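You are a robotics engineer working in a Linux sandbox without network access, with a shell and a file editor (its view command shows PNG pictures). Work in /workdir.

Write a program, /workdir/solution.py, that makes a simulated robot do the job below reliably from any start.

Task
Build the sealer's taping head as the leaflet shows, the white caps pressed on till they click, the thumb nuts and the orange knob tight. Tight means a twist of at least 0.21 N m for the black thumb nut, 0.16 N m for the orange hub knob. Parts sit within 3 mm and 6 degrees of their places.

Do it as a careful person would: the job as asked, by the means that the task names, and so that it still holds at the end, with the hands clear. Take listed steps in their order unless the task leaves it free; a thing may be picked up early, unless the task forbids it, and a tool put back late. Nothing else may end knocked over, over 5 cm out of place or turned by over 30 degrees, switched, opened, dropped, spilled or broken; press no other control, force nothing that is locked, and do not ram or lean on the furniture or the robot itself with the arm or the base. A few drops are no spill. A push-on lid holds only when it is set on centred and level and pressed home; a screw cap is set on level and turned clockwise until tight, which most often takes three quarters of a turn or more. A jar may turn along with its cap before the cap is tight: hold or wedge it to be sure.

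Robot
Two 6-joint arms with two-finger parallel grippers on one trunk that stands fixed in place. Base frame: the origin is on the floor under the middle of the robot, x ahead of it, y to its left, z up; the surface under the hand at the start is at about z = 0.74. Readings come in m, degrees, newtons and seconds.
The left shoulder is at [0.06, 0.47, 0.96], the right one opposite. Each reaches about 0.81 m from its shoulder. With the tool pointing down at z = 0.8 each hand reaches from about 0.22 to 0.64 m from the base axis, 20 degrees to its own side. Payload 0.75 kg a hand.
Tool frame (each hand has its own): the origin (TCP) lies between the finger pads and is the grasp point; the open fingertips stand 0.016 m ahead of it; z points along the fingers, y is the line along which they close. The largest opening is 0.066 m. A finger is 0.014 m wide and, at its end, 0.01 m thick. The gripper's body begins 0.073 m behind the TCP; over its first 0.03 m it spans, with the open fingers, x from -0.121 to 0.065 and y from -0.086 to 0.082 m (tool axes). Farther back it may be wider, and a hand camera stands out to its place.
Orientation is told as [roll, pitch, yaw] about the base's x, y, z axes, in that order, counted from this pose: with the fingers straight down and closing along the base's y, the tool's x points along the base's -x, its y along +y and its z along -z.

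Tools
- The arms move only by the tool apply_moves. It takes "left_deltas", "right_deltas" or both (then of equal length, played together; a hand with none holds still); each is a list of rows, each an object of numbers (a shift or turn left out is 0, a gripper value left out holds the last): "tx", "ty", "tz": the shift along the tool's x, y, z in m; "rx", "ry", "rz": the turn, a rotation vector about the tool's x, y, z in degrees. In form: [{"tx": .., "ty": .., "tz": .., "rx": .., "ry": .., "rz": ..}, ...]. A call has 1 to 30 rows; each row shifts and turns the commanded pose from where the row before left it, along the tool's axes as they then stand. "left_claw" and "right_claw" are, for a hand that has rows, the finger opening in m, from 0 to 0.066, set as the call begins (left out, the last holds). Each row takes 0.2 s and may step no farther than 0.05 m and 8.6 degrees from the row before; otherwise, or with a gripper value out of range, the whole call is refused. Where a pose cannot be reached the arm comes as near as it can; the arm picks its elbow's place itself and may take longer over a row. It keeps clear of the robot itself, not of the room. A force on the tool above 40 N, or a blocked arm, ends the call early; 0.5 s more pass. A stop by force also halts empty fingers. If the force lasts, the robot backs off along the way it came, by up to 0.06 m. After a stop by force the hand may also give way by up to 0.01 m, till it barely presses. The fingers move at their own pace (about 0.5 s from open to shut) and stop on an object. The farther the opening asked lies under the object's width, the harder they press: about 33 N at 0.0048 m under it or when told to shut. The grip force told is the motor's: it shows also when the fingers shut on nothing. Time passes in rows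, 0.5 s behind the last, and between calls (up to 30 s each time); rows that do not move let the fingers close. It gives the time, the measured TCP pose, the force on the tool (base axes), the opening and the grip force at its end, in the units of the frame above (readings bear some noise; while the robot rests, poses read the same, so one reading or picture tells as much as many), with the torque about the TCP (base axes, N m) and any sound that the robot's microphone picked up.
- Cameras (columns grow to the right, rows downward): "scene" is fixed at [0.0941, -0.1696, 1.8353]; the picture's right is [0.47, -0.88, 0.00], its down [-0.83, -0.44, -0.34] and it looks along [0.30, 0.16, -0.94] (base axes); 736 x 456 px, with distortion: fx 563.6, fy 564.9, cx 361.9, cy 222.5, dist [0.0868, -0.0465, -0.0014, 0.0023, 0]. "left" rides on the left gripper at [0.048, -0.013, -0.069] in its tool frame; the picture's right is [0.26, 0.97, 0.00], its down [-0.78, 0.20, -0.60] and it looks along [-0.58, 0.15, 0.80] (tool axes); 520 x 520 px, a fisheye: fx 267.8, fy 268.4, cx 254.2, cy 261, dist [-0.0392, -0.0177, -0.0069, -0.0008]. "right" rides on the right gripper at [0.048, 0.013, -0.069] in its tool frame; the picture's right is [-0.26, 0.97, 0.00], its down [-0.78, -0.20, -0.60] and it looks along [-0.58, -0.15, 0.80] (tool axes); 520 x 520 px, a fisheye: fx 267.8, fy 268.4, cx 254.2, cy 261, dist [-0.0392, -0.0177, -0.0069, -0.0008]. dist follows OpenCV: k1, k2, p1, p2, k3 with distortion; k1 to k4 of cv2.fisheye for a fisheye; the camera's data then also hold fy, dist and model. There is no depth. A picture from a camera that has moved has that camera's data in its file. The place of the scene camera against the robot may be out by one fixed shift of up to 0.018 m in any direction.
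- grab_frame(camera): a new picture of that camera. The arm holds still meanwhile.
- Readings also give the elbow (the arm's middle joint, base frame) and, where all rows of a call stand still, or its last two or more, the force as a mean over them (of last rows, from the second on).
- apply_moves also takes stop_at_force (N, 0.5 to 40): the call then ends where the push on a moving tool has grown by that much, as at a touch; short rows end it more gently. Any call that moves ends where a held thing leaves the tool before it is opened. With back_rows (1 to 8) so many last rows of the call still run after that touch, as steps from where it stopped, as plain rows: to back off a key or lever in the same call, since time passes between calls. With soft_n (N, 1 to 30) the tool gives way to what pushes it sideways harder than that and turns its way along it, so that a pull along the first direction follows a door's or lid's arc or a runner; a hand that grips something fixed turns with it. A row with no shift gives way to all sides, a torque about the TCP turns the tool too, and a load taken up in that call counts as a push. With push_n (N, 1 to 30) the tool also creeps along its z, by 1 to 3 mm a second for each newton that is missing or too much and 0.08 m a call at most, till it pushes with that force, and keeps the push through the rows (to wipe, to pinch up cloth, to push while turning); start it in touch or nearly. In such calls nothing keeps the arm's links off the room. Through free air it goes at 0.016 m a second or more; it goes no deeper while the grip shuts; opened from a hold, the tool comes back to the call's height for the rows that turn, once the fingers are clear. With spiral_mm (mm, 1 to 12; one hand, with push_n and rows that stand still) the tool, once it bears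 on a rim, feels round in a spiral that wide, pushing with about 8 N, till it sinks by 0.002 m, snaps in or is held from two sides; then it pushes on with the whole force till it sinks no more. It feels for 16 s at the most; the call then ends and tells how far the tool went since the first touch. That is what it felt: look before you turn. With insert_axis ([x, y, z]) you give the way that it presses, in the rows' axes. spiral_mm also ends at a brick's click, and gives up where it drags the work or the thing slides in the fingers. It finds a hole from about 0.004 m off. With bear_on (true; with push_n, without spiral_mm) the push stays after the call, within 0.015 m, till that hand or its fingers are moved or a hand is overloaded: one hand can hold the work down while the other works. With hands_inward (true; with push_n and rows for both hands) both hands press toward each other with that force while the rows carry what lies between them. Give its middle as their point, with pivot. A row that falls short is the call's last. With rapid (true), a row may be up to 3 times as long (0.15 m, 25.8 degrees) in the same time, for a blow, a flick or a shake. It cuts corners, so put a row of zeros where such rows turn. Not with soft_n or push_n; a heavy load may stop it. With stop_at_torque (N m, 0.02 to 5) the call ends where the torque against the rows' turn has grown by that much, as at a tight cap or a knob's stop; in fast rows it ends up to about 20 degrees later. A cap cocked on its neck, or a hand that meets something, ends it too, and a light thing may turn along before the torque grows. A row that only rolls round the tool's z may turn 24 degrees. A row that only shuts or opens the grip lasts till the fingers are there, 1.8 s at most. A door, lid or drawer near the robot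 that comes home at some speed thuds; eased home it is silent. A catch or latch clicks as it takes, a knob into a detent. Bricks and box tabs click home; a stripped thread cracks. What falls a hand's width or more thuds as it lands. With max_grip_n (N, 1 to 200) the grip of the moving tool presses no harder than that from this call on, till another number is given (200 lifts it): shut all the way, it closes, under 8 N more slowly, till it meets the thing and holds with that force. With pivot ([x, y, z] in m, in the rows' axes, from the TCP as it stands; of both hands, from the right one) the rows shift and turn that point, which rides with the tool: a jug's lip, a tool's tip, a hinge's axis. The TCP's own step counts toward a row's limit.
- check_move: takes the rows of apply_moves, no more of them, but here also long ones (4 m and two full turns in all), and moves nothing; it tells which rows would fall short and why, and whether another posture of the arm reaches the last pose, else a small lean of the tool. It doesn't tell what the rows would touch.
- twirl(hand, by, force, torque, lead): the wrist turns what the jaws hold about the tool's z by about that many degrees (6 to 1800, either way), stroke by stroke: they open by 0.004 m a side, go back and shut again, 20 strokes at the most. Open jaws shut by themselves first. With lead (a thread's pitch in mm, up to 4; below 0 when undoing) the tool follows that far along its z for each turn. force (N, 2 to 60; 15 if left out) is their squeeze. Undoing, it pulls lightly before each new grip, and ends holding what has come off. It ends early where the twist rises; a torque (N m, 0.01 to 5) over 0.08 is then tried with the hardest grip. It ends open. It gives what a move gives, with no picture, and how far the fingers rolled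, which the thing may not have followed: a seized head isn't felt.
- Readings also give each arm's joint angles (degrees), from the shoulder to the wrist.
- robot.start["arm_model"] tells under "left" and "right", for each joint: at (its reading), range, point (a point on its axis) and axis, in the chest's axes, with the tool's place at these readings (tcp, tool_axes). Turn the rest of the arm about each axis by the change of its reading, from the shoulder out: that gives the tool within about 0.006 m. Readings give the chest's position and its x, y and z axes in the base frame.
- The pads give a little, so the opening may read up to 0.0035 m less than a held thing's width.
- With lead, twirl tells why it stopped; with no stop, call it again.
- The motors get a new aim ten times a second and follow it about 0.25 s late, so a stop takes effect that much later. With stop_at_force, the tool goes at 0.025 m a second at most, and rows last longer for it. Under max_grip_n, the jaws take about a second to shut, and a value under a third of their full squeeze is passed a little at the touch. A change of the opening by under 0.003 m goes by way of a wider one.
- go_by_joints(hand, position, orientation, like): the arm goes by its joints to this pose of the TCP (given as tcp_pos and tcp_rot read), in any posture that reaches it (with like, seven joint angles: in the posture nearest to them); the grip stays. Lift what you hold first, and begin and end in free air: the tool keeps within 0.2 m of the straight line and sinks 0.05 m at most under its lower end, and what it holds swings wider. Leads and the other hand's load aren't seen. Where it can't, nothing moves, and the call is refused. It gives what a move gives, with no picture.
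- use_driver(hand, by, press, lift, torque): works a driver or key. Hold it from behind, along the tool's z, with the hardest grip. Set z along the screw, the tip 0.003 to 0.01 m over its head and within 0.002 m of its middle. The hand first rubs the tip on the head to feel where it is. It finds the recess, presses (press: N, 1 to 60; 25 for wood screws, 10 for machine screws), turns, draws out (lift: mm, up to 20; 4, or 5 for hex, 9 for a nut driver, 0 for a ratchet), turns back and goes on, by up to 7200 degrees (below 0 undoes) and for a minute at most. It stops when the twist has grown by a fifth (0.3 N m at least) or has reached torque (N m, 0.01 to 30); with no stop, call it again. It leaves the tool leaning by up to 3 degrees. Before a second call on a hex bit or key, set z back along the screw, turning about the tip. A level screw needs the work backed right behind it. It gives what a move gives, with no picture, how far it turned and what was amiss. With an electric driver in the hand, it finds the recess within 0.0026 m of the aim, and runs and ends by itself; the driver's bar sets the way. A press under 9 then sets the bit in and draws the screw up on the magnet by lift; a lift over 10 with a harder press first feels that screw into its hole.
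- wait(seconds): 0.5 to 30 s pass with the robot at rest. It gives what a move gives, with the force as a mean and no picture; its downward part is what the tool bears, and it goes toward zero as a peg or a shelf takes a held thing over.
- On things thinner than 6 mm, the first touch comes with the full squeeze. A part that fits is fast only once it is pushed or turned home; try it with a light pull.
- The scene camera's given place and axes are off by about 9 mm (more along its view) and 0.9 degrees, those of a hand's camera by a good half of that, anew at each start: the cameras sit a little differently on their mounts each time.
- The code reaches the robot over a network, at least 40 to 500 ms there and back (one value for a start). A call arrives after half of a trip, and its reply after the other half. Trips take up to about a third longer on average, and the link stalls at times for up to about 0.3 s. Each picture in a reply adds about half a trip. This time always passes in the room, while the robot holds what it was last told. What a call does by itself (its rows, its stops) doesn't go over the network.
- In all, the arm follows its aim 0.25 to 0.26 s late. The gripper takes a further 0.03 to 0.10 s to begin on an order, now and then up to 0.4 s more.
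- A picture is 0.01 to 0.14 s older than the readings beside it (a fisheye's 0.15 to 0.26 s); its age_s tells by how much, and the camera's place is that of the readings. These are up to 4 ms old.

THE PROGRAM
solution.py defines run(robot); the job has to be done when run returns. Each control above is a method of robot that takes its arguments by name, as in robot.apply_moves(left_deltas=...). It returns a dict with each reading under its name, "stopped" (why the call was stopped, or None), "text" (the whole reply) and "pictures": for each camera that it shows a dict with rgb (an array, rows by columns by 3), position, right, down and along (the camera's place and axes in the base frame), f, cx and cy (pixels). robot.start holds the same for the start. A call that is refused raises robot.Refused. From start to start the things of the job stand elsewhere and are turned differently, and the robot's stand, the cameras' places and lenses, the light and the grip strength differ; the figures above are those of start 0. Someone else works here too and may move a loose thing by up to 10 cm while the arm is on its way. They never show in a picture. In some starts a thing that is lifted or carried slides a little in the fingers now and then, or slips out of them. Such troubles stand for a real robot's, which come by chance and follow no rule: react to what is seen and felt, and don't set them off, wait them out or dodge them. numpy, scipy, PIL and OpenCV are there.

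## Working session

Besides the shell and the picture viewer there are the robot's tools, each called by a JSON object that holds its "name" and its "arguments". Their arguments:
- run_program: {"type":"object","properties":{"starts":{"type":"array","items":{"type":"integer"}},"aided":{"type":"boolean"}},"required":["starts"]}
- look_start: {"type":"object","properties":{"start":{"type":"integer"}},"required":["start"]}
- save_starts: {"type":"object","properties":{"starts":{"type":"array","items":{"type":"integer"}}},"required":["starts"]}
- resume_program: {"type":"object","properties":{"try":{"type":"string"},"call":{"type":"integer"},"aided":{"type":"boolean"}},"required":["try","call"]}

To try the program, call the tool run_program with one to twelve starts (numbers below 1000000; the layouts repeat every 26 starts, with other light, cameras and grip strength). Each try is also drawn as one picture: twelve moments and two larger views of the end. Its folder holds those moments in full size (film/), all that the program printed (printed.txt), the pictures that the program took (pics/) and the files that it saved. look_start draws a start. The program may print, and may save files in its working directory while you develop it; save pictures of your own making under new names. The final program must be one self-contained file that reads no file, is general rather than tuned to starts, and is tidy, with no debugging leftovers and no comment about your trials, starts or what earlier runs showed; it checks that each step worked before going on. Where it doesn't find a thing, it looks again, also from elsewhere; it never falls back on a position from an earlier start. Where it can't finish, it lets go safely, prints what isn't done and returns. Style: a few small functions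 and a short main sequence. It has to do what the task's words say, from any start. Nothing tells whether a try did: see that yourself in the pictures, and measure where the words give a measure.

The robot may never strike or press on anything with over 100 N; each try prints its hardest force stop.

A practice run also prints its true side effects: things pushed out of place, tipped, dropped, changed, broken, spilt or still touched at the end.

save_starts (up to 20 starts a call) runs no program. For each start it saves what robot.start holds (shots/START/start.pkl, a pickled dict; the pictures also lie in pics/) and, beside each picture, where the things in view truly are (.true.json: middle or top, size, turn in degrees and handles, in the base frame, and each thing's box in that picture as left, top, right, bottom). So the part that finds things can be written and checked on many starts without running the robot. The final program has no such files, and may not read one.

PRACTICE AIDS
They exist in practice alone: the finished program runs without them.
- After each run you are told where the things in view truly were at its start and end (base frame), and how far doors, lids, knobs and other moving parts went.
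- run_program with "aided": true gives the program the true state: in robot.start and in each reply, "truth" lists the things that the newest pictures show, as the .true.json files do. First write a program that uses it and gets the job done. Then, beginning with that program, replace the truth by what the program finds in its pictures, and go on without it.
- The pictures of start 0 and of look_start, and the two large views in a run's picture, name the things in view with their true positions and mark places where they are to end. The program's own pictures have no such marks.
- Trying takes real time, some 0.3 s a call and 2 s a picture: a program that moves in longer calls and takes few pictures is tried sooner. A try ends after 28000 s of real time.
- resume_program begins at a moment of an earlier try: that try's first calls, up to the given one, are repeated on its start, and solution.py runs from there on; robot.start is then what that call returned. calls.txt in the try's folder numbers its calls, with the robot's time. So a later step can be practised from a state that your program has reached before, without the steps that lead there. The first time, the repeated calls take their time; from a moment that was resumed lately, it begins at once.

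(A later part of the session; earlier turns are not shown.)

```bash
cd /workdir; cat src/g_plan.py src/h_arm.py
```

```text
# ---------------------------------------------------------------- planning

def raised(T, height):
    return pose((0, 0, height)) @ T


def yaw_of(T):
    return np.degrees(np.arctan2(T[1, 0], T[0, 0]))


def box(x, y, z, step):
    """Points on the faces of a box with these ranges."""
    points = grid(*(np.linspace(a, b, int(np.ceil((b - a) / step)) + 1) for a, b in (x, y, z))).reshape(-1, 3)
    return points[((points == points.min(0)) | (points == points.max(0))).any(1)]


BODY = np.vstack([box((-30, 25), (-80, 80), (-110, -73), 13), box((-121, -30), (-26, 26), (-130, -85), 14),
                  box((25, 65), (-24, 24), (-84, -64), 11), box((-33, 33), (-33, 33), (-230, -110), 22)])
FINGER_HULL = np.vstack([
    box((np.interp(z, (-54, -35, 0, 16), (-26, -19, -7, -6)), np.interp(z, (-54, -35, 0, 16), (28, 19, 12, 9))),
        (0, np.interp(z, (-54, -35, 0), (27, 23, 10))), (z, z), 5.1 if z > -20 else 9)
    for z in (16.3, 11, 5, -1, -8, -16, -25, -35, -48, -62)])


def finger_points(gap):
    return np.vstack(both_fingers(FINGER_HULL, gap))


class Terrain:
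    """Height maps of the things on the table, widened by several margins."""
    CELL, LOW, SIZE = 2, (60, -900), (470, 900)

    def __init__(self, things):
        self.heights = self.drawn(things)
        self.for_fingers = self.widened(self.heights, (2, 1), (4, 2), (6, 2))
        self.for_body = self.widened(self.heights, (6, 3), (10, 7), (16, 15))

    def cells(self, points):
        row, column = (np.clip((points[..., k] - self.LOW[k]) / self.CELL, 0, self.SIZE[k] - 1).astype(np.int32) for k in (0, 1))
        return row * self.SIZE[1] + column

    def drawn(self, things):
        heights = np.full(self.SIZE, TABLE, np.float32)
        for thing in things:
            points = put(thing.T, thing.shape.skin).astype(np.float32)
            np.maximum.at(heights.ravel(), self.cells(points), points[:, 2])
        return heights

    def widened(self, heights, *margins):
        discs = (cv2.getStructuringElement(cv2.MORPH_ELLIPSE, (2 * wide // self.CELL + 1,) * 2) for wide, _ in margins)
        return [cv2.dilate(heights, disc) + high for disc, (_, high) in zip(discs, margins)]

    def depths(self, tools, points, *maps):
        """For each stack of maps, each tool pose and each map, how deep the tool's points reach into it."""
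        tools = tools.astype(np.float32)
        points = tools[:, :3, :3] @ points.T.astype(np.float32) + tools[:, :3, 3:]
        cells = self.cells(np.swapaxes(points, 1, 2))
        return [np.stack([(layer.take(cells) - points[:, 2]).max(1) for layer in stack], 1) for stack in maps]

    def squeeze(self, maps, itself, tools, points):
        """A cost for each tool pose: none if it keeps the widest margin, infinite if not even the narrowest."""
        depth = np.maximum(*self.depths(tools, points, maps, [itself]))
        return np.array((np.inf, 1, .3, 0))[(depth <= 0).sum(1)]

    def lift(self, tools, points):
        """How far each tool pose has to rise for its points to pass well over everything."""
        return self.depths(tools, points, self.for_body[-1:])[0][:, 0]


# How a kind is held: its width, the places (x, y, z) with how far ahead of the TCP each lies and a cost, the turns
# of the hand about the thing's axis, its greatest slant to that axis, and whether it may be put down at any yaw.
Hold = namedtuple('Hold', 'width places spins slant round')
ALL_ROUND, PAD_X, SIDE_ROOM = range(0, 360, 15), 2, np.array((3.5, 6, 9))


def cylinder_hold(width, top):
    return Hold(width, [(0, 0, top - down, ahead, cost) for down, ahead, cost in (
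        (18, 0, 0), (10, 0, .15), (2, 0, .5), (14, 6, .3), (14, 10, .5), (14, 13, .8), (5, 11, 1.2))], ALL_ROUND, 80, True)


def head_hold(width, middle):
    return Hold(width, [(0, 0, middle + up, ahead, cost) for up, ahead, cost in (
        (0, 6, 0), (0, 9, .15), (0, 12, .5), (2, 12, .8), (-2, 12, .8), (2, 14, 1.3), (-2, 14, 1.3))], ALL_ROUND, 180, True)


ARM_HOLD = Hold(21.8, [(0, 0, 46, 0, 0), (0, 0, 38, 0, .3)], ALL_ROUND, 60, False)
HOLDS = {
    'black arm': ARM_HOLD, 'blue arm': ARM_HOLD,
    'link': Hold(17.8, [(x, 0, 4.4, ahead, abs(x) / 60 + ahead / 20) for x in range(-50, 51, 10) for ahead in (5, 9, 12)],
                 (0, 180), 50, False),
    'cover': Hold(21.8, [(10, 0, 24, 0, 0), (10, 0, 24, 4, .3)], ALL_ROUND, 50, False),
    'roll': Hold(24, [(0, side * 46, z, 0, cost) for side in (1, -1) for z, cost in ((38, 0), (43, .3), (47, .8))],
                 ALL_ROUND, 50, True),
    'hub': Hold(21.8, [(0, 0, 56, 8, 0), (0, 0, 56, 11, .3)], ALL_ROUND, 60, True),
    'red roller': cylinder_hold(48, 50), 'black roller': cylinder_hold(48, 50), 'brass roller': cylinder_hold(27.6, 53),
    'white roller': cylinder_hold(23.8, 54), 'tube': cylinder_hold(15.8, 60),
    'knob': head_hold(35.2, 13), 'nut': head_hold(27.2, 11), 'cap': head_hold(17.8, 6.5)}


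def grasps_of(hold):
    """Tool poses in the thing's frame, and their costs, by way of holding and by spin."""
    spins, ways = poses((0, 0, 0), about(2, hold.spins)), []
    for *place, ahead, cost in hold.places:
        for slant in range(-hold.slant, hold.slant + 1, 5):
            tool = pose((0, 0, 0), turn('y', -slant) @ DOWN) @ pose((-PAD_X, 0, -ahead))
            ways.append((spins @ pose(place) @ tool if hold.round else pose(place) @ spins @ tool, np.full(len(spins), cost)))
    return tuple(map(np.array, zip(*ways)))


LIMITS = np.array([(-120, 120), (-90, 69), (34, 170), (-110, 110), (12, 120), (-168, 168)])
TRUNK_EDGE, TRUNK_PROBES = (170, 825), np.array([(0, 0, 0), (0, 25, -80), (0, -25, -80), (-65, 0, -100), (0, 0, -150)])


def strain(arm, tools):
    """A cost for each tool pose that grows near the joints' limits and the trunk, and is infinite beyond them."""
    q = arm.model.joints(tools)
    room = np.minimum(q - LIMITS[:, 0], LIMITS[:, 1] - q)
    cost = np.where(room.min(-1) < 0, np.inf, .7 * (ramp(room, 18, 0) ** 2).sum(-1))
    near = np.isfinite(cost) & (tools[:, 0, 3] < 400)
    read = tool_of(arm.side, q[near])
    points = TRUNK_PROBES @ np.swapaxes(read[:, :3, :3], 1, 2) + read[:, None, :3, 3]
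    gap = length(np.maximum(points[..., ::2] - TRUNK_EDGE, 0)).min(1)
    cost[near] += np.where(gap < 75, np.inf, ramp(gap, 95, 75))
    return cost


def grasp_costs(arms, terrain, thing, tools, lift, gaps, wanted=True):
    """For each arm and tool pose round the thing, the cost of coming down to it, and which of the gaps to open to."""
    tilt, skew = np.degrees(np.arccos(np.clip(-tools[..., 2, 2], -1, 1))), abs(tools[..., 2, 1])
    cost = np.where((tilt < 85) & (skew < .3) & wanted, (tilt / 45) ** 2 + 3 * skew, np.inf)
    cost, opening = np.broadcast_to(cost, (len(arms), *tilt.shape)).copy(), np.zeros(tilt.shape)
    for arm, costs in zip(arms, cost):
        for height, weight in ((0, 1), (lift, .25)):
            possible = np.isfinite(costs)
            costs[possible] += weight * strain(arm, raised(tools[possible], height))
        for bad in arm.bad_poses:
            alike = ramp((tools[..., :3, :3] * bad[:3, :3]).sum((-1, -2)), 2.4, 3)
            costs += 1.2 * alike * (length(tools[..., :2, 3] - bad[:2, 3]) < 30)
    itself, gaps = terrain.drawn([thing]), np.array(gaps, float)
    possible = np.isfinite(cost).any(0)
    cost[:, possible] += terrain.squeeze(terrain.for_body, itself + 3, tools[possible], BODY)
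    possible = np.isfinite(cost).any(0)
    fingers = [terrain.squeeze(terrain.for_fingers, itself, tools[possible], finger_points(gap)) for gap in gaps]
    fingers = np.maximum.accumulate(fingers) + (gaps[-1] - gaps[:, None]) / 18
    cost[:, possible] += fingers.min(0)
    opening[possible] = gaps[fingers.argmin(0)]
    return cost, opening


def resting(kind, spot, rot):
    """The pose, turned by rot, in which a thing touches the table at the spot."""
    shape = SHAPES[kind]
    return pose((*spot - (rot @ shape.centre)[:2], TABLE - (shape.rims[:, :3] @ rot[2]).min()), rot)


def rest_of(T):
    """The turn at which a thing comes to rest when it is let go on the table at this pose."""
    if abs(T[2, 2]) < .7:
        return turn('z', np.degrees(np.arctan2(T[1, 2], T[0, 2]))) @ LYING
    return turn('z', yaw_of(T)) @ (UPRIGHT if T[2, 2] > 0 else turn('x', 180))


def free_spots(terrain, on_table, room):
    """Places on the table, well apart, with room round them and near both arms."""
    cells = grid(*(np.arange(n) * Terrain.CELL + low for n, low in zip(Terrain.SIZE, Terrain.LOW)))
    index = np.clip((cells - Volume.LOW[:2]) / Volume.CELL, 0, np.array(on_table.shape) - 1).astype(int)
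    bare, on_table = np.uint8(terrain.heights < TABLE + 1), on_table[index[..., 0], index[..., 1]]
    free, edge = (Terrain.CELL * cv2.distanceTransform(mask, cv2.DIST_L2, 3) for mask in (bare, on_table))
    far, spots = np.maximum(*(length(cells - shoulder[:2]) for shoulder in SHOULDER.values())), []
    far += 3 * np.maximum(290 - cells[..., 0], 0)
    for spacing, weight, least in ((70, 5, 8), (40, 1, 5)):
        worth = np.where((free > room + least) & (edge > room + 25), weight * np.minimum(free - room, 50) - far, -np.inf)
        for _ in range(7):
            spots += [cells.reshape(-1, 2)[worth.argmax()]] * int(np.isfinite(worth.max()))
            worth[length(cells - cells.reshape(-1, 2)[worth.argmax()]) < spacing] = -np.inf
    return spots


def equivalents(thing):
    """The poses that describe the thing as it lies; those of a round thing have their y axis level."""
    T, centre = thing.T, pose(thing.shape.centre)
    if HOLDS[thing.kind].round and abs(T[2, 2]) < .95 and thing.kind != 'knob':
        T = T @ pose(rot=turn('z', np.degrees(np.arctan2(T[2, 1], T[2, 0]))))
    flip = turn('z', 180) if thing.kind == 'link' else UPTURNED if STOCK[thing.kind][1] is CYLINDER else None
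    return [T] if flip is None else [T, T @ centre @ pose(rot=flip) @ inv(centre)]


YAWS = [turn('z', yaw) for yaw in range(0, 360, 30)]


def stopovers(thing):
    """Ways to put a thing down and take it anew; later lists lead to earlier ones.

    Each is its turn at rest, with the turns and heights at which it may be let go for that and their costs."""
    if not HOLDS[thing.kind].round:
        return [[(yaw, [(yaw, 0, 0)]) for yaw in YAWS]]
    stops, upness = [[(UPRIGHT, [(UPRIGHT, 0, 0)])]], thing.T[2, 2]
    if STOCK[thing.kind][1] is CYLINDER and abs(upness) < .9:
        stops.append([(yaw @ LYING, [(yaw @ LYING, 0, 0)]) for yaw in YAWS])
    if HOLDS[thing.kind].slant == 180 and upness < .9:
        stops.append([(UPRIGHT, [(yaw @ turn('y', 20), 2, 1) for yaw in YAWS])])
        stops.append([(yaw @ LYING, [(yaw @ turn('y', angle), drop, cost) for angle, drop, cost in (
            (90, 0, 0), (100, 1, .3), (107, 3, 1.3))]) for yaw in YAWS])
        stops += [[(UPTURNED, [(UPTURNED, 0, 0)])]] * int(upness < -.7)
    return stops


# One pick and place: the thing's pose as picked, the tool's pose in its frame, and its pose as put down.
Move = namedtuple('Move', 'cost arm thing source grasp opening target final')


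class Planner:
    """Finds the cheapest ways to pick a thing up and put it elsewhere."""

    def __init__(self, arms, terrain, thing):
        self.arms, self.terrain, self.thing, self.hold = arms, terrain, thing, HOLDS[thing.kind]
        self.grasps, self.costs = grasps_of(self.hold)
        spins = np.array(self.hold.spins)
        self.costs += 3 * (spins % 60 != 30) * (thing.kind == 'knob') + 1.5 * np.cos(np.radians(spins)) ** 2 * ('arm' in thing.kind)
        self.sources = [(T, *self.taking(T)) for T in equivalents(thing)]
        self.effort = min(source[1].min() for source in self.sources)
        possible = np.isfinite([source[1] for source in self.sources]).any(0)
        self.at_hand = possible.any(2, keepdims=True) if self.hold.round else possible

    def costs_at(self, T, lift, side_room, wanted):
        gaps = self.hold.width + 2 * side_room
        return grasp_costs(self.arms, self.terrain, Thing(self.thing.kind, T), T @ self.grasps, lift, gaps, wanted)

    def taking(self, T, wanted=True):
        cost, opening = self.costs_at(T, 30, SIDE_ROOM, wanted)
        return cost + self.costs, opening

    def leaving(self, T, lift, extra, wanted=True):
        """The cost of letting go at the pose for each grasp; for a round thing that of the best spin, and that spin."""
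        cost = self.costs_at(T, lift, SIDE_ROOM[:1], wanted)[0] + extra
        return (cost.min(2, keepdims=True), cost.argmin(2)) if self.hold.round else (cost, None)

    def cheapest(self, ends):
        moves = [Move(np.inf, *[None] * 7)]
        for source, cost, opening in self.sources:
            for target, final, onward, spins in ends:
                arm, way, k = index = np.unravel_index(np.argmin(cost + onward), cost.shape)
                yaw = 0 if spins is None else self.hold.spins[spins[arm, way]] - self.hold.spins[k]
                moves.append(Move((cost + onward)[index], self.arms[arm], self.thing, source, self.grasps[way, k],
                                  opening[way, k], target @ pose(rot=turn('z', yaw)), final))
        return min(moves, key=lambda move: move.cost)

    def onto(self, goal, entry, spots):
        """The first move on the way to the goal, by way of the spots where need be.

        Entry is how far the thing slides down a post there; it may be let go a little before it is down."""
        ends = [(raised(goal, drop), True, *self.leaving(raised(goal, drop), entry + 25 - drop, drop / 12))
                for drop in (0, 12, 24) if drop <= max(entry - 15, 0)]
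        levels = stopovers(self.thing)
        for stops in levels if np.isfinite(self.effort) else ():
            onward = np.min([end[2] for end in ends], 0)
            if np.isinf(onward.min()) or self.cheapest(ends).cost < max(onward.min() + 2.5, 4):
                break
            for spot in spots:
                for rest, ways in stops:
                    rest_cost = (self.taking(resting(self.thing.kind, spot, rest), np.isfinite(onward))[0] + onward).min() + 2
                    for rot, drop, cost in ways if np.isfinite(rest_cost) else ():
                        target = raised(resting(self.thing.kind, spot, rot), drop)
                        wanted = self.at_hand | (stops is not levels[-1])
                        ends.append((target, False, *self.leaving(target, 20, rest_cost + cost, wanted)))
        return self.cheapest(ends)

    def away(self, spots):
        """A move to one of the spots, upright if that is easy."""
        rests = [(UPRIGHT, 0)] * self.hold.round + [(yaw @ rest_of(self.thing.T), 1) for yaw in YAWS]
        targets = [(resting(self.thing.kind, spot, rot), cost + k / 10) for k, spot in enumerate(spots) for rot, cost in rests]
        return self.cheapest([(T, False, *self.leaving(T, 20, cost, self.at_hand)) for T, cost in targets])


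def best_grasp(arms, terrain, thing, hold, gap):
    """The arm and the tool pose with which a thing is best gripped or touched where it is."""
    grasps, extra = grasps_of(hold)
    cost = grasp_costs(arms, terrain, thing, thing.T @ grasps, 30, [gap])[0] + extra
    if np.isinf(cost.min()):
        raise Unfinished(f'the hands cannot get at the {thing.kind}')
    arm, way, k = np.unravel_index(cost.argmin(), cost.shape)
    return arms[arm], thing.T @ grasps[way, k]


def best_stroke(arms, terrain, screw, hold, gap):
    """The arm and the tool poses, a spin apart, with which a screw is best turned clockwise in strokes."""
    grasps, extra = grasps_of(hold)
    cost = grasp_costs(arms, terrain, screw, raised(screw.T @ grasps, -1), 25, [gap])[0] + extra
    counts = np.arange(1, 15)[:, None, None, None]
    cost = np.cumsum([np.roll(cost, k, -1) for k in range(len(counts))], 0) / counts + 12 / np.maximum(counts - 1.5, .01)
    if np.isinf(cost[2:].min()):
        raise Unfinished(f'the hands cannot turn the {screw.kind}')
    last, arm, way, k = np.unravel_index(cost.argmin(), cost.shape)
    return arms[arm], screw.T @ grasps[way, (k - np.arange(last + 1)) % len(hold.spins)]


# ---------------------------------------------------------------- moving an arm

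class Mishap(Exception):
    """A step went wrong and has to be done over."""


class Unfinished(Exception):
    """The job cannot be carried on."""


def friction(side, q):
    """By how much each joint comes to rest beyond its aim after moving up (first row) and after moving down."""
    places, _, tool = links_of(side, q)
    wrist, tip = (length((p - SHOULDER[side])[:2]) / 100 for p in (places[3], tool[:3, 3]))
    return np.array([(-.14, .21 * wrist - .7, -.1, -.2, -.12, -.2), (.14, .25 * wrist + .32 * tip - .23, .68, .2, .33, .2)])


def within_reach(side, T):
    """The pose, drawn level toward the shoulder if the arm is too short for it."""
    wrist = put(T, (0, 0, -HAND)) - SHOULDER[side]
    excess = length(wrist[:2]) - np.sqrt(595 ** 2 - wrist[2] ** 2)
    return pose((*-max(excess, 0) * unit(wrist[:2]), 0)) @ T


def between(a, b, step):
    """Poses on the straight way from a to b, at most step mm or step / 5 degrees apart."""
    shift, twist = (b - a)[:3, 3], spin_of(b[:3, :3] @ a[:3, :3].T)
    parts = np.linspace(0, 1, int(max(length(shift), 5 * length(twist)) / step) + 2)[1:, None]
    return poses(a[:3, 3] + parts * shift, spin(parts * twist) @ a[:3, :3])


class Arm:
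    """An arm with its hand and camera. It is told true poses and makes up for its errors and its joints' friction."""
    LEAST_STEP = np.array((.03, .12, .05, .05, .05, .05))

    def __init__(self, robot, side, readings):
        self.robot, self.side, self.readings = robot, side, readings
        view = View(robot.start['pictures'][side])
        self.gain, self.told_mount = view.gain, inv(self.read) @ view.T
        self.model, self.fix = Model(side, true_mount(view, self.told_mount, self.gap)), np.eye(4)
        self.held, self.grip, self.bias, self.landing = None, None, np.zeros((2, 6)), None
        self.home = pose((300, 560 * np.sign(SHOULDER[side][1]), 1020), DOWN)
        self.call('go_by_joints', hand=side, position=list(self.home[:3, 3] / 1000), orientation=[0, 0, 0])
        self.aim = joints_of(side, self.home)

    @property
    def read(self):
        return pose(1000 * np.array(self.readings[self.side + '_tcp_pos']),
                    turn('xyz', self.readings[self.side + '_tcp_rot']) @ DOWN)

    @property
    def gap(self):
        return 1000 * self.readings[self.side + '_finger_gap']

    @property
    def q(self):
        return joints_of(self.side, self.read)

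    @property
    def tool(self):
        return self.fix @ self.model.tool(self.q)

    def joints(self, T):
        return self.model.joints(inv(self.fix) @ T)

    def call(self, name, **arguments):
        try:
            self.readings.update(getattr(self.robot, name)(**arguments))
        except self.robot.Refused as refusal:
            raise Mishap(f'the robot refused a move: {refusal}') from refusal

    def look(self):
        self.call('grab_frame', camera=self.side)
        view = View(self.readings['pictures'][self.side], self.gain)
        self.gain, view.q = view.gain, joints_of(self.side, view.T @ inv(self.told_mount))
        view.T = self.fix @ self.model.tool(view.q) @ self.model.mount
        blank_hand(view, view.T @ inv(self.model.mount), self.gap)
        return view

    def check_grip(self, view):
        """Measures how the held thing sits between the fingers."""
        thing, tool = self.held, view.T @ inv(self.model.mount)
        thing.T, pads = tool @ self.grip, tool @ pose((PAD_X, 0, 8))
        slips = [pose((x, 0, z), turn('y', angle)) for x, z in ((0, 0), (3, 0), (-3, 0), (0, 4), (0, 9)) for angle in (0, 6, -6, 14, -14)]
        blank_hand(view, tool, self.gap, only_front=True)
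        thing.support = search_fit([thing], [view], [], (1.5, .5, 1.5, 1, 3, 2), pads, slips[1:])
        blank_hand(view, tool, self.gap)
        self.grip = inv(tool) @ thing.T

    def send(self, aims, still, gap=None, **options):
        """Has the motors aim at one set of joint angles after the other; tells whether they got to the end."""
        rows, claw = [], {} if gap is None else {self.side + '_claw': float(np.clip(gap, 0, 66)) / 1000}
        for aim in aims:
            last, path = tool_of(self.side, self.aim), between(*tool_of(self.side, np.array((self.aim, aim))), 41)
            for T in path:
                step, last, self.aim = inv(last) @ T, T, aim
                rows.append(dict(zip(('tx', 'ty', 'tz', 'rx', 'ry', 'rz'), (*step[:3, 3] / 1000, *spin_of(step[:3, :3])))))
        rows += [{}] * still
        for first in range(0, len(rows), 30):
            self.call('apply_moves', **{self.side + '_deltas': rows[first:first + 30]}, **claw, **options)
            if self.readings['stopped']:
                self.aim = self.q - friction(self.side, self.q).mean(0)
                return False
        return True

    def follow(self, path, free=True, still=3, **options):
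        """Goes through the poses. In free air it learns from where it ends; in touch it tells whether it got there."""
        last, aims, way = self.q, [self.aim], np.full(6, -1)
        postures = self.joints(np.array(path))
        if postures[:, 2].min() < 26:
            raise Mishap('a place is out of reach')
        for q in postures:
            moves = abs(q - last) > self.LEAST_STEP
            lag, way = np.where(q > last, *friction(self.side, q) + self.bias), np.where(moves, q < last, way)
            if moves[1] and abs(last - lag - aims[-1])[1] > 1:
                aims.append(np.where(np.arange(6) == 1, last - lag, aims[-1]))
            aims.append(np.where(moves, q - lag, aims[-1]))
            last = np.where(moves, q, last)
        arrived = self.send(aims[1:], still, **options)
        self.landing = way, self.q - last
        if free and not arrived:
            raise Mishap(self.readings['stopped'])
        if free and still:
            self.learn()
        return arrived

    def learn(self):
        """Takes how the last move landed to heart: a small miss is friction, a large one an error in the aim."""
        way, miss = self.landing
        lost = abs(miss) > 1
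        self.bias += .6 * (way == np.arange(2)[:, None]) * miss * ~lost
        self.aim, self.bias = self.aim + self.bias.mean(0) + miss * lost, self.bias - self.bias.mean(0)

    def slide(self, T, step=12, **options):
        return self.follow(between(self.tool, T, step), **options)

    def rise(self, height):
        self.slide(within_reach(self.side, raised(self.tool, height)))

    def descend(self, T):
        """Comes down to a pose in short, slow moves; tells whether the way was free."""
        for stage in between(self.tool, T, 14):
            if not self.slide(stage, 5, free=False, still=2) or (self.tool - stage)[2, 3] > 3.5:
                return False
            self.learn()
        return True

    def settle(self, T, tolerance, point=(0, 0, 0), tries=3):
        """Corrects the pose till a point that rides with the tool is within the tolerance, sideways."""
        for _ in range(tries):
            miss, twist = put(self.tool, point) - put(T, point), spin_of(self.tool[:3, :3] @ T[:3, :3].T)
            if length(miss * (1, 1, .4)) < tolerance and length(twist) < .3 + tolerance / 2:
                break
            self.slide(T)

    def press(self, force, rows=2, **options):
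        """Pushes straight down with a force."""
        down = -(self.tool[2, :3])
        if self.send([], rows, push_n=force, insert_axis=[float(v) for v in down], **options):
            self.aim = self.q

    def outline(self, gap):
        """The points of the hand and of what it holds, in tool axes."""
        held = [put(self.grip, self.held.shape.skin[::7])] if self.held else []
        return np.vstack([BODY, finger_points(gap), finger_points(self.gap), *held])

    def travel(self, T, terrain, gap=None):
        """Goes to a pose: straight up, over all that stands in the way, and straight down."""
        start, end = self.tool, within_reach(self.side, T)
        ends = self.joints(np.array((start, end)))
        path = self.fix @ self.model.tool(np.linspace(*ends, 60))
        height = (path[:, 2, 3] + terrain.lift(path, self.outline(gap or self.gap))).max()
        path[:, 2, 3] = np.maximum(path[:, 2, 3], height)
        corners = [start, *(within_reach(self.side, P) for P in path), end]
        across, strides = [corners[1]], 0
        for a, b in zip(corners[1:-2], corners[2:-1]):
            strides += max(length((b - a)[:3, 3]) / 30, length(spin_of(b[:3, :3] @ a[:3, :3].T)) / 6)
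            if strides > .8 or b is corners[-2]:
                across, strides = across + [b], 0
        up, down = ([within_reach(self.side, P) for P in between(raised(E, top[2, 3] - E[2, 3]), E, 18)]
                    for E, top in ((start, path[0]), (end, path[-1])))
        if gap is not None and len(up) > 1:
            self.follow([*up[-2::-1], across[0]], still=0)
            up = []
        self.follow([*up[-2::-1], across[0], *across, across[-1], *down], still=5, gap=gap)

    def set_gap(self, gap, **options):
        self.send([], 2, gap, **options)
```

```bash
cd /workdir; cat src/i_bench.py src/j_skills.py
```

```text
# ---------------------------------------------------------------- the bench and what lies on it

# Poses of the left hand (x, y, z, yaw, tilt; the right one's are their mirror images) that show the plate and the table.
PLATE_VIEWS = [(330, 90, 960, 0, 0), (400, 0, 960, -45, 20), (430, 140, 930, -90, 0), (400, 200, 920, -60, 35),
               (420, 60, 930, 20, 25), (520, 90, 960, -20, 20), (330, 260, 960, 0, 0)]
TABLE_VIEWS = [(520, 260, 960, 0, 5), (640, 240, 960, -20, 30), (660, 420, 960, 0, 22), (660, 600, 960, 0, 22),
               (520, 600, 960, 0, 0), (520, 430, 960, 0, 0), (330, 430, 960, 0, 0), (330, 600, 960, 0, 0)]


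def view_pose(arm, x, y, z, yaw, tilt):
    side = np.sign(SHOULDER[arm.side][1])
    return pose((x, side * y, z), turn('z', side * yaw) @ turn('y', -tilt) @ DOWN)


def yaw_of(T):
    return np.degrees(np.arctan2(T[1, 0], T[0, 0]))


class Seat:
    """A part's place on its hosts, and how far it slides down its post to get there."""

    def __init__(self, kind, hosts, xyz, entry, yaw=0):
        self.kind, self.hosts, self.entry, self.local = kind, hosts, entry, pose(xyz, turn('z', yaw))
        self.part = Thing(kind, self.T)
        self.part.loose = False

    @property
    def pins(self):
        return [put(host.T, (at, 0, 14)) for host, at in zip(self.hosts, (BLACK_PIN_AT, BLUE_PIN_AT))]

    @property
    def T(self):
        if self.kind != 'link':
            return self.hosts[0].T @ self.local
        left, right = self.pins
        return pose((left + right) / 2, turn('z', np.degrees(np.arctan2(*(left - right)[1::-1]))))


def leaflet_steps(plate):
    """The seats of all parts in the leaflet's order."""
    swings = [Seat(kind, [plate], (*at, 16), 55.7, yaw)
              for kind, at, yaw in zip(('black arm', 'blue arm'), PIVOTS, (212, 148))]
    black, blue = ([seat.part] for seat in swings)
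    return [*swings, Seat('link', black + blue, (0, 0, 0), 14.5),
            Seat('red roller', black, (AXLE_AT, 0, 6), 51.6), Seat('black roller', blue, (AXLE_AT, 0, 6), 51.6),
            *(Seat('cap', swing, (AXLE_AT, 0, 58), 7.6) for swing in (black, blue)),
            *(Seat(f'{colour} roller', [plate], (*at, 16), 55.6) for colour, at in zip(('white', 'brass', 'white'), AXLES)),
            *(Seat('tube', [plate], (*at, 16), 71.7) for at in POSTS),
            Seat('cover', [plate], (0, 0, 76), 11.7),
            *(Seat('nut', [plate], (*at, 80), 7.7) for at in POSTS),
            Seat('hub', [plate], (*MAST, 16), 75.5), Seat('roll', [plate], (*MAST, 20), 41.2),
            Seat('knob', [plate], (*MAST, 81.6), 9.9)]


class Bench:
    """The two arms, the scene (all things known, with their poses) and the seats of the parts."""

    def __init__(self, robot):
        readings = dict(robot.start)
        self.arms = [Arm(robot, side, readings) for side in SHOULDER]
        self.scene, self.seats, self.plate, self.on_table = [], [], None, None

    def terrain(self, without=None):
        return Terrain([thing for thing in self.scene if thing is not without])

    def spots(self, thing):
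        """Free places for the thing on the table, away from the work."""
        taken = Terrain([other for other in self.scene + [seat.part for seat in self.seats] if other is not thing])
        return free_spots(taken, self.on_table, length(thing.shape.rims[:, :2] - thing.shape.centre[:2]).max())

    def park(self, arm):
        if length(arm.tool[:3, 3] - arm.home[:3, 3]) > 40:
            arm.travel(arm.home, self.terrain(arm.held))

    def go(self, arm, T, gap=None):
        """Takes an arm to a pose once the other one is out of its way."""
        self.park(self.arms[arm is self.arms[0]])
        arm.travel(T, self.terrain(arm.held), gap)

    def view_from(self, arm, T):
        self.go(arm, T, 66)
        return arm.look()

    def learn_from(self, arm, view):
        """Improves the arm's model, and the plate's place, by a view of the plate."""
        plate = self.plate if arm.model.sightings else first_sight_of_plate(view)
        if plate and view.at(view.clear, view.pixels(put(plate.T, plate.shape.rims[::5, :3]))).mean() > .3:
            information = fit_camera(view, [plate], [], (10, 10, 10, 2, 2, 2), 20)
            if support([plate], [view], [])[0] > .35:
                self.plate = self.plate or plate
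                self.scene = [self.plate]
                arm.model.add_sighting(view.q, inv(plate.T) @ view.T, information)
                calibrate([a.model for a in self.arms if a.model.sightings], self.plate, False)

    def survey(self):
        """Learns both arms' errors and finds the plate and all else on the table."""
        seen = []
        for arm in self.arms:
            for spot in PLATE_VIEWS + TABLE_VIEWS:
                seen.append((arm, self.view_from(arm, view_pose(arm, *spot))))
                if spot in PLATE_VIEWS:
                    self.learn_from(*seen[-1])
            if len(arm.model.sightings) < 3:
                raise Unfinished('the base plate was not found')
        for arm, view in seen:
            view.T = arm.model.tool(view.q) @ arm.model.mount
        self.on_table = take_stock([view for _, view in seen], self.scene)
        self.seats = leaflet_steps(self.plate)

    def review(self, views):
        """Forgets the loose things that the views should show and do not, and looks for all that is missing."""
        for thing in [thing for thing in self.scene if thing.loose]:
            near = [view for view in views_of(thing, views) if length(thing.centre - view.eye) < 350]
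            score, count = support([thing], near, self.scene, 3) if len(near) > 2 else (1, 0)
            if count > 60 and score < .2:
                self.scene.remove(thing)
        take_stock(views, self.scene, self.on_table)

    def search_near(self, place):
        """Looks at the surroundings of a place from several sides."""
        views, arm = [], self.arms[int(place[1] < 0)]
        arm.fix, out = np.eye(4), place[:2] - SHOULDER[arm.side][:2]
        bearing = np.degrees(np.arctan2(out[1], out[0]))
        for ahead, aside, yaw in ((-140, 70, -25), (-30, 110, -55), (-40, 0, 0), (-30, -110, 55), (-140, -70, 25)):
            x, y = put(pose((*place[:2], 0), turn('z', bearing)), (ahead, aside, 0))[:2]
            far = length((x, y) - SHOULDER[arm.side][:2])
            T = pose((x, y, 920), turn('z', bearing) @ turn('y', -25 * ramp(far, 500, 680)) @ turn('z', yaw) @ DOWN)
            if far > 240:
                views.append(self.view_from(arm, T))
        self.review(views)

    def search_all(self):
        """Looks over the whole table again, from other places than before."""
        views = []
        for arm in self.arms:
            arm.fix, shift = np.eye(4), np.random.uniform((-40, -40, 0, -25, 0), (0, 40, 0, 25, 0))
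            views += [self.view_from(arm, view_pose(arm, *spot + shift)) for spot in PLATE_VIEWS + TABLE_VIEWS]
        self.review(views)

    def loose(self, kind):
        """The loose things of a kind; searches for them if none is known."""
        for searches_left in (2, 1, 0):
            things = [thing for thing in self.scene if thing.kind == kind and thing.loose]
            if things:
                return things
            if searches_left:
                self.search_all()
        raise Unfinished(f'no {kind} was found')

    def look_at_work(self, arm):
        """Takes a picture, and measures in it what the hand holds, where the hand is and how the swing arms stand."""
        view = arm.look()
        if arm.held:
            arm.check_grip(view)
        start, covers = view.T, [seat.part for seat in self.seats if seat.kind == 'cover' and seat.part in self.scene]
        fit_camera(view, [self.plate, *covers], self.scene, (2, 2, 2, .3, .3, .3), 5)
        arm.fix = view.T @ inv(start) @ arm.fix
        if arm.held:
            arm.held.T = view.T @ inv(start) @ arm.held.T
        return view

    def measure_swing(self, swing, views):
        """Finds how far a swing arm, with all that rides on it, is turned on its pivot."""
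        riders = [seat.part for seat in self.seats if seat.hosts == [swing] and seat.part in self.scene]
        if support([swing, *riders], views, self.scene)[1] > 40:
            search_fit([swing, *riders], views, self.scene, (.02, .02, .02, .01, .01, 3), swing.T,
                       [pose(rot=turn('z', yaw)) for yaw in (-12, -9, -6, -3, 3, 6, 9, 12)])
        for seat in self.seats:
            if swing in seat.hosts:
                seat.part.T = seat.T


# ---------------------------------------------------------------- picking and placing

def grip(arm, kind):
    """Shuts the fingers and makes sure that they hold a thing of this kind."""
    arm.set_gap(0)
    if not -6 < arm.gap - HOLDS[kind].width < 4.5:
        raise Mishap(f'the fingers missed the {kind}')


def let_go(arm):
    arm.held.T = arm.tool @ arm.grip
    arm.set_gap(HOLDS[arm.held.kind].width + 2 * SIDE_ROOM[0])
    arm.held = None


def pick(bench, move):
    """Looks at the thing from close by and grasps it; does not if it lies too far from where the move expects it."""
    arm, thing, views = move.arm, move.thing, []
    arm.fix, thing.T = np.eye(4), move.source
    lowest = put(thing.T @ move.grasp, finger_points(move.opening))[:, 2].min()
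    clear = put(thing.T, thing.shape.rims[:, :3])[:, 2].max() - lowest
    for height in (70, 12):
        above = within_reach(arm.side, raised(thing.T @ move.grasp, clear + height))
        arm.slide(above, 18, still=4) if views else bench.go(arm, above, move.opening)
        views.append(arm.look())
        lean = .3 if thing.level else 3
        fit_things([thing], views, bench.scene, (3, 3, 1.5, lean, lean, 3), 10)
        if support([thing], views[-1:], bench.scene)[0] < .2:
            bench.scene.remove(thing)
            raise Mishap(f'the {thing.kind} is not where it was')
    if length(thing.centre - put(move.source, thing.shape.centre)) > 6:
        return False
    tool = thing.T @ move.grasp
    arm.settle(within_reach(arm.side, raised(tool, clear + 12)), 2)
    if not arm.descend(tool):
        raise Mishap(f'something is in the way of the fingers at the {thing.kind}')
    arm.settle(tool, 1.5, tries=2)
    grip(arm, thing.kind)
    miss = inv(tool) @ arm.tool
    arm.held, arm.grip = thing, inv(move.grasp @ pose(miss[:3, 3] * (1, 0, 1), spin(spin_of(miss[:3, :3]) * (0, 1, 0))))
    return True


def at_rest(thing):
    """The pose in which a thing that is let go on the table comes to rest."""
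    axis = thing.T[:3, 2]
    if axis[2] > .7:
        return resting(thing.kind, thing.centre[:2], turn('z', yaw_of(thing.T)))
    return resting(thing.kind, thing.centre[:2], turn('z', np.degrees(np.arctan2(axis[1], axis[0]))) @ LYING)


def put_down(bench, arm, target):
    """Sets the held thing on the table."""
    thing = arm.held
    bench.go(arm, raised(target, 25) @ inv(arm.grip))
    arm.check_grip(arm.look())
    arm.descend(raised(target, 6) @ inv(arm.grip))
    arm.slide(raised(arm.tool, target[2, 3] - (arm.tool @ arm.grip)[2, 3] - 1), 3, free=False)
    let_go(arm)
    thing.T, thing.level = at_rest(thing), True
    arm.rise(40)


def set_aside(bench, arm):
    """Puts the held thing down, as it is held, wherever the arm can."""
    thing, grasp, terrain = arm.held, inv(arm.grip), bench.terrain(arm.held)
    thing.T = arm.tool @ arm.grip
    targets = np.array([resting(thing.kind, spot, turn('z', yaw) @ at_rest(thing)[:3, :3])
                        for spot in bench.spots(thing) for yaw in range(0, 360, 20)]).reshape(-1, 4, 4)
    cost = [grasp_costs([arm], terrain, Thing(thing.kind, T), (T @ grasp)[None], 30, SIDE_ROOM[:1])[0].min() for T in targets]
    if not np.isfinite(cost).any():
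        raise Unfinished(f'there is no room to put the {thing.kind} down')
    put_down(bench, arm, targets[np.argmin(cost)])


def height_on(seat, arm):
    return (inv(seat.T) @ arm.tool @ arm.grip)[2, 3]


def aim_at(bench, arm, seat, offset):
    """Brings the held thing right over its post, by sight; offset is its pose on the seat when it is let go."""
    def at(height):
        return raised(seat.T @ offset, height - offset[2, 3]) @ inv(arm.grip)

    terrain = bench.terrain(arm.held)
    top = max(seat.entry, terrain.depths(seat.T[None], arm.held.shape.skin, [terrain.heights])[0].max())
    arm.fix, views = np.eye(4), []
    bench.go(arm, at(top + 26))
    for height in (top + 12, seat.entry + 3):
        views.append(bench.look_at_work(arm))
        for host in seat.hosts:
            if host is not bench.plate:
                bench.measure_swing(host, views)
        arm.slide(at(max(height, top + 3)), 5, still=4)
    arm.settle(at(top + 3), .9, arm.grip[:3, 3])
    return arm.descend(at(seat.entry + 2))


def thread_on(bench, arm, seat, offset):
    """Gets the held thing's hole onto its post, by feel where sight is not enough."""
    for width in (3, 4, 6):
        aim_at(bench, arm, seat, offset)
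        arm.slide(raised(arm.tool, seat.entry - 6 - height_on(seat, arm)), 3, free=False)
        if height_on(seat, arm) > seat.entry - 3:
            arm.press(8, spiral_mm=width)
        if height_on(seat, arm) < seat.entry - 2:
            return
        arm.rise(25)
    raise Mishap(f'the {seat.kind} did not go onto its post')


def lower(arm, seat, drop):
    """Slides the held thing down its post."""
    while (before := height_on(seat, arm)) > drop + 1.5:
        arm.slide(raised(arm.tool, max(-16, drop - 1 - before)), 5, free=False, still=1)
        if height_on(seat, arm) > before - 2:
            break


def check_seated(bench, arm, thing, seat):
    """Rises from the part and makes sure that it sits in its place."""
    arm.rise(75)
    arm.set_gap(66)
    views = [bench.look_at_work(arm)]
    thing.T = seat.T @ pose(rot=turn('z', yaw_of(inv(seat.T) @ thing.T)))
    swings = seat.part is seat.hosts[0] or 'arm' in seat.kind
    others = [raised(np.eye(4), height) for height in np.arange(4, seat.entry + 12, 4)]
    others += [pose(rot=turn('z', yaw)) for yaw in (-8, -4, 4, 8) if swings]
    thing.support = search_fit([thing], views, bench.scene, (.7, .7, 3, 1.5, 1.5, 2), thing.T, others)
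    off = inv(seat.T) @ thing.T
    lifted = (put(off, thing.shape.rims[:, :3]) - thing.shape.rims[:, :3])[:, 2].max()
    bench.report = off, lifted
    if thing.support < .2:
        bench.scene.remove(thing)
        raise Mishap(f'the {seat.kind} is not on its post')
    if lifted > 3.5:
        thing.level = False
        return False
    bench.scene[bench.scene.index(thing)] = seat.part
    seat.part.T = seat.T @ pose(rot=turn('z', yaw_of(off) * (seat.kind not in ('cover', 'link'))))
    return True


def press_cap(arm, seat):
    arm.press(25, 10)


def screw_down(bench, arm, seat):
    thing, grasp = arm.held, inv(arm.grip)
    terrain = bench.terrain(thing)
    start = arm.tool @ arm.grip
    start = raised(seat.T @ pose(rot=turn('z', yaw_of(inv(seat.T) @ start))), height_on(seat, arm))
    yaws = np.arange(0, -241, -15)
    tools = start @ poses((0, 0, 0), about(2, yaws)) @ grasp
    cost = grasp_costs([arm], terrain, Thing(seat.kind, start), tools, 20, SIDE_ROOM[:1])[0][0]
    count = max(np.cumprod(np.isfinite(cost)).sum(), 4)
    if arm.tool[2, 2] < -.997 and seat.local[1, 3] > 100:
        for k in range(3):
            arm.call('twirl', hand=arm.side, by=1080, force=15, torque=.3, lead=1.25)
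            L('TWIRL', height_on(seat, arm), arm.readings['text'])
            if 'rose' in arm.readings['text'] or 'tight' in arm.readings['text']:
                break
        arm.aim = arm.q
        return
    for stroke in range(16):
        h0, t0 = height_on(seat, arm), yaw_of(arm.tool @ arm.grip)
        tools = raised(seat.T @ pose(rot=turn('z', yaw_of(inv(seat.T) @ start))), h0) @ poses(np.outer(yaws[:count], (0, 0, 1.25 / 360)), about(2, yaws[:count])) @ grasp
        done = not arm.follow(tools[1:], free=False, still=1, stop_at_torque=.3)
        L('STROKE', stroke, 'of', yaws[count - 1], 'h %.1f > %.1f' % (h0, height_on(seat, arm)), 'turned %.0f' % ((t0 - yaw_of(arm.tool @ arm.grip)) % 360), done)
        arm.set_gap(HOLDS[seat.kind].width + 9)
        arm.look()
        if done and stroke > 12:
            return
        turned = int(round((yaw_of(start) - yaw_of(arm.tool @ arm.grip)) % 360 / 15))
        arm.follow(tools[min(turned, count - 1)::-1])
        arm.settle(tools[0], 1.2, arm.grip[:3, 3], 2)
        grip(arm, seat.kind)


def carry_out(bench, move, seat=None):
    """Makes one move; tells whether it has put the part on the seat."""
    arm, thing = move.arm, move.thing
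    offset = seat and inv(seat.T) @ move.target
    try:
        if not pick(bench, move):
            return False
        if not (seat and move.final):
            put_down(bench, arm, move.target)
            return False
        thread_on(bench, arm, seat, offset)
        if seat.kind in SCREWS:
            screw_down(bench, arm, seat)
        elif seat.kind == 'cap':
            press_cap(arm, seat)
        else:
            lower(arm, seat, offset[2, 3])
        let_go(arm)
        return check_seated(bench, arm, thing, seat)
    except Mishap as mishap:
        recover(bench, arm, thing, mishap)
        return False


def recover(bench, arm, thing, mishap):
    """Empties the hand after a mishap and finds out where things are."""
    if arm.held and arm.gap > HOLDS[thing.kind].width - 6:
        set_aside(bench, arm)
        return
    if arm.held:
        arm.held = None
        bench.scene.remove(thing)
        thing.T = arm.tool @ arm.grip
    arm.set_gap(max(arm.gap, HOLDS[thing.kind].width + 7))
    bench.search_near(thing.centre)


def is_shut_in(bench, thing, newcomer):
    """Whether the newcomer would touch the thing or keep the fingers from it."""
    points = put(thing.T, thing.shape.skin[::5])
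    beside = length(points[:, None, :2] - put(newcomer.T, newcomer.shape.rims[::2, :3])[:, :2]).min()
    if beside > 60:
        return False
    terrain = Terrain([other for other in bench.scene if other is not thing] + [newcomer])
    cost = min(grasp_costs(bench.arms, terrain, Thing(thing.kind, T), T @ grasps_of(thing.kind)[0], 30, SIDE_ROOM)[0].min()
               for T in equivalents(thing))
    return beside < 8 or cost > 1.5


def move_away(bench, thing):
    """Takes a loose thing to a free place on the table."""
    spots, terrain = bench.spots(thing), bench.terrain(thing)
    goals = [resting(thing.kind, spot, turn('z', yaw_of(thing.T))) for spot in spots]
    goals.sort(key=lambda goal: length(goal[:3, 3] - thing.centre))
    move = min((plan_move(bench.arms, terrain, spots, thing, goal, 0) for goal in goals[:3]), key=lambda move: move.cost)
    if np.isfinite(move.cost):
        carry_out(bench, move)


def fit_part(bench, seat):
    """Brings a part to its seat."""
    for attempt in range(8):
        moves = [plan_move(bench.arms, bench.terrain(thing), bench.spots(thing), thing, seat.T, seat.entry, .1 * attempt)
                 for thing in bench.loose(seat.kind)]
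        move = min(moves, key=lambda move: move.cost + length(move.thing.centre - seat.T[:3, 3]) / 400)
        others = [thing for thing in bench.scene if thing.loose and thing is not move.thing]
        in_the_way = [thing for thing in others if is_shut_in(bench, thing, seat.part)] if attempt < 4 else []
        if not np.isfinite(move.cost):
            in_the_way += sorted(others, key=lambda thing: length(thing.centre - move.thing.centre) - thing.shape.radius)[:1]
        if in_the_way:
            move_away(bench, in_the_way[0])
        elif carry_out(bench, move, seat):
            return
    raise Unfinished(f'the {seat.kind} could not be fitted')
```

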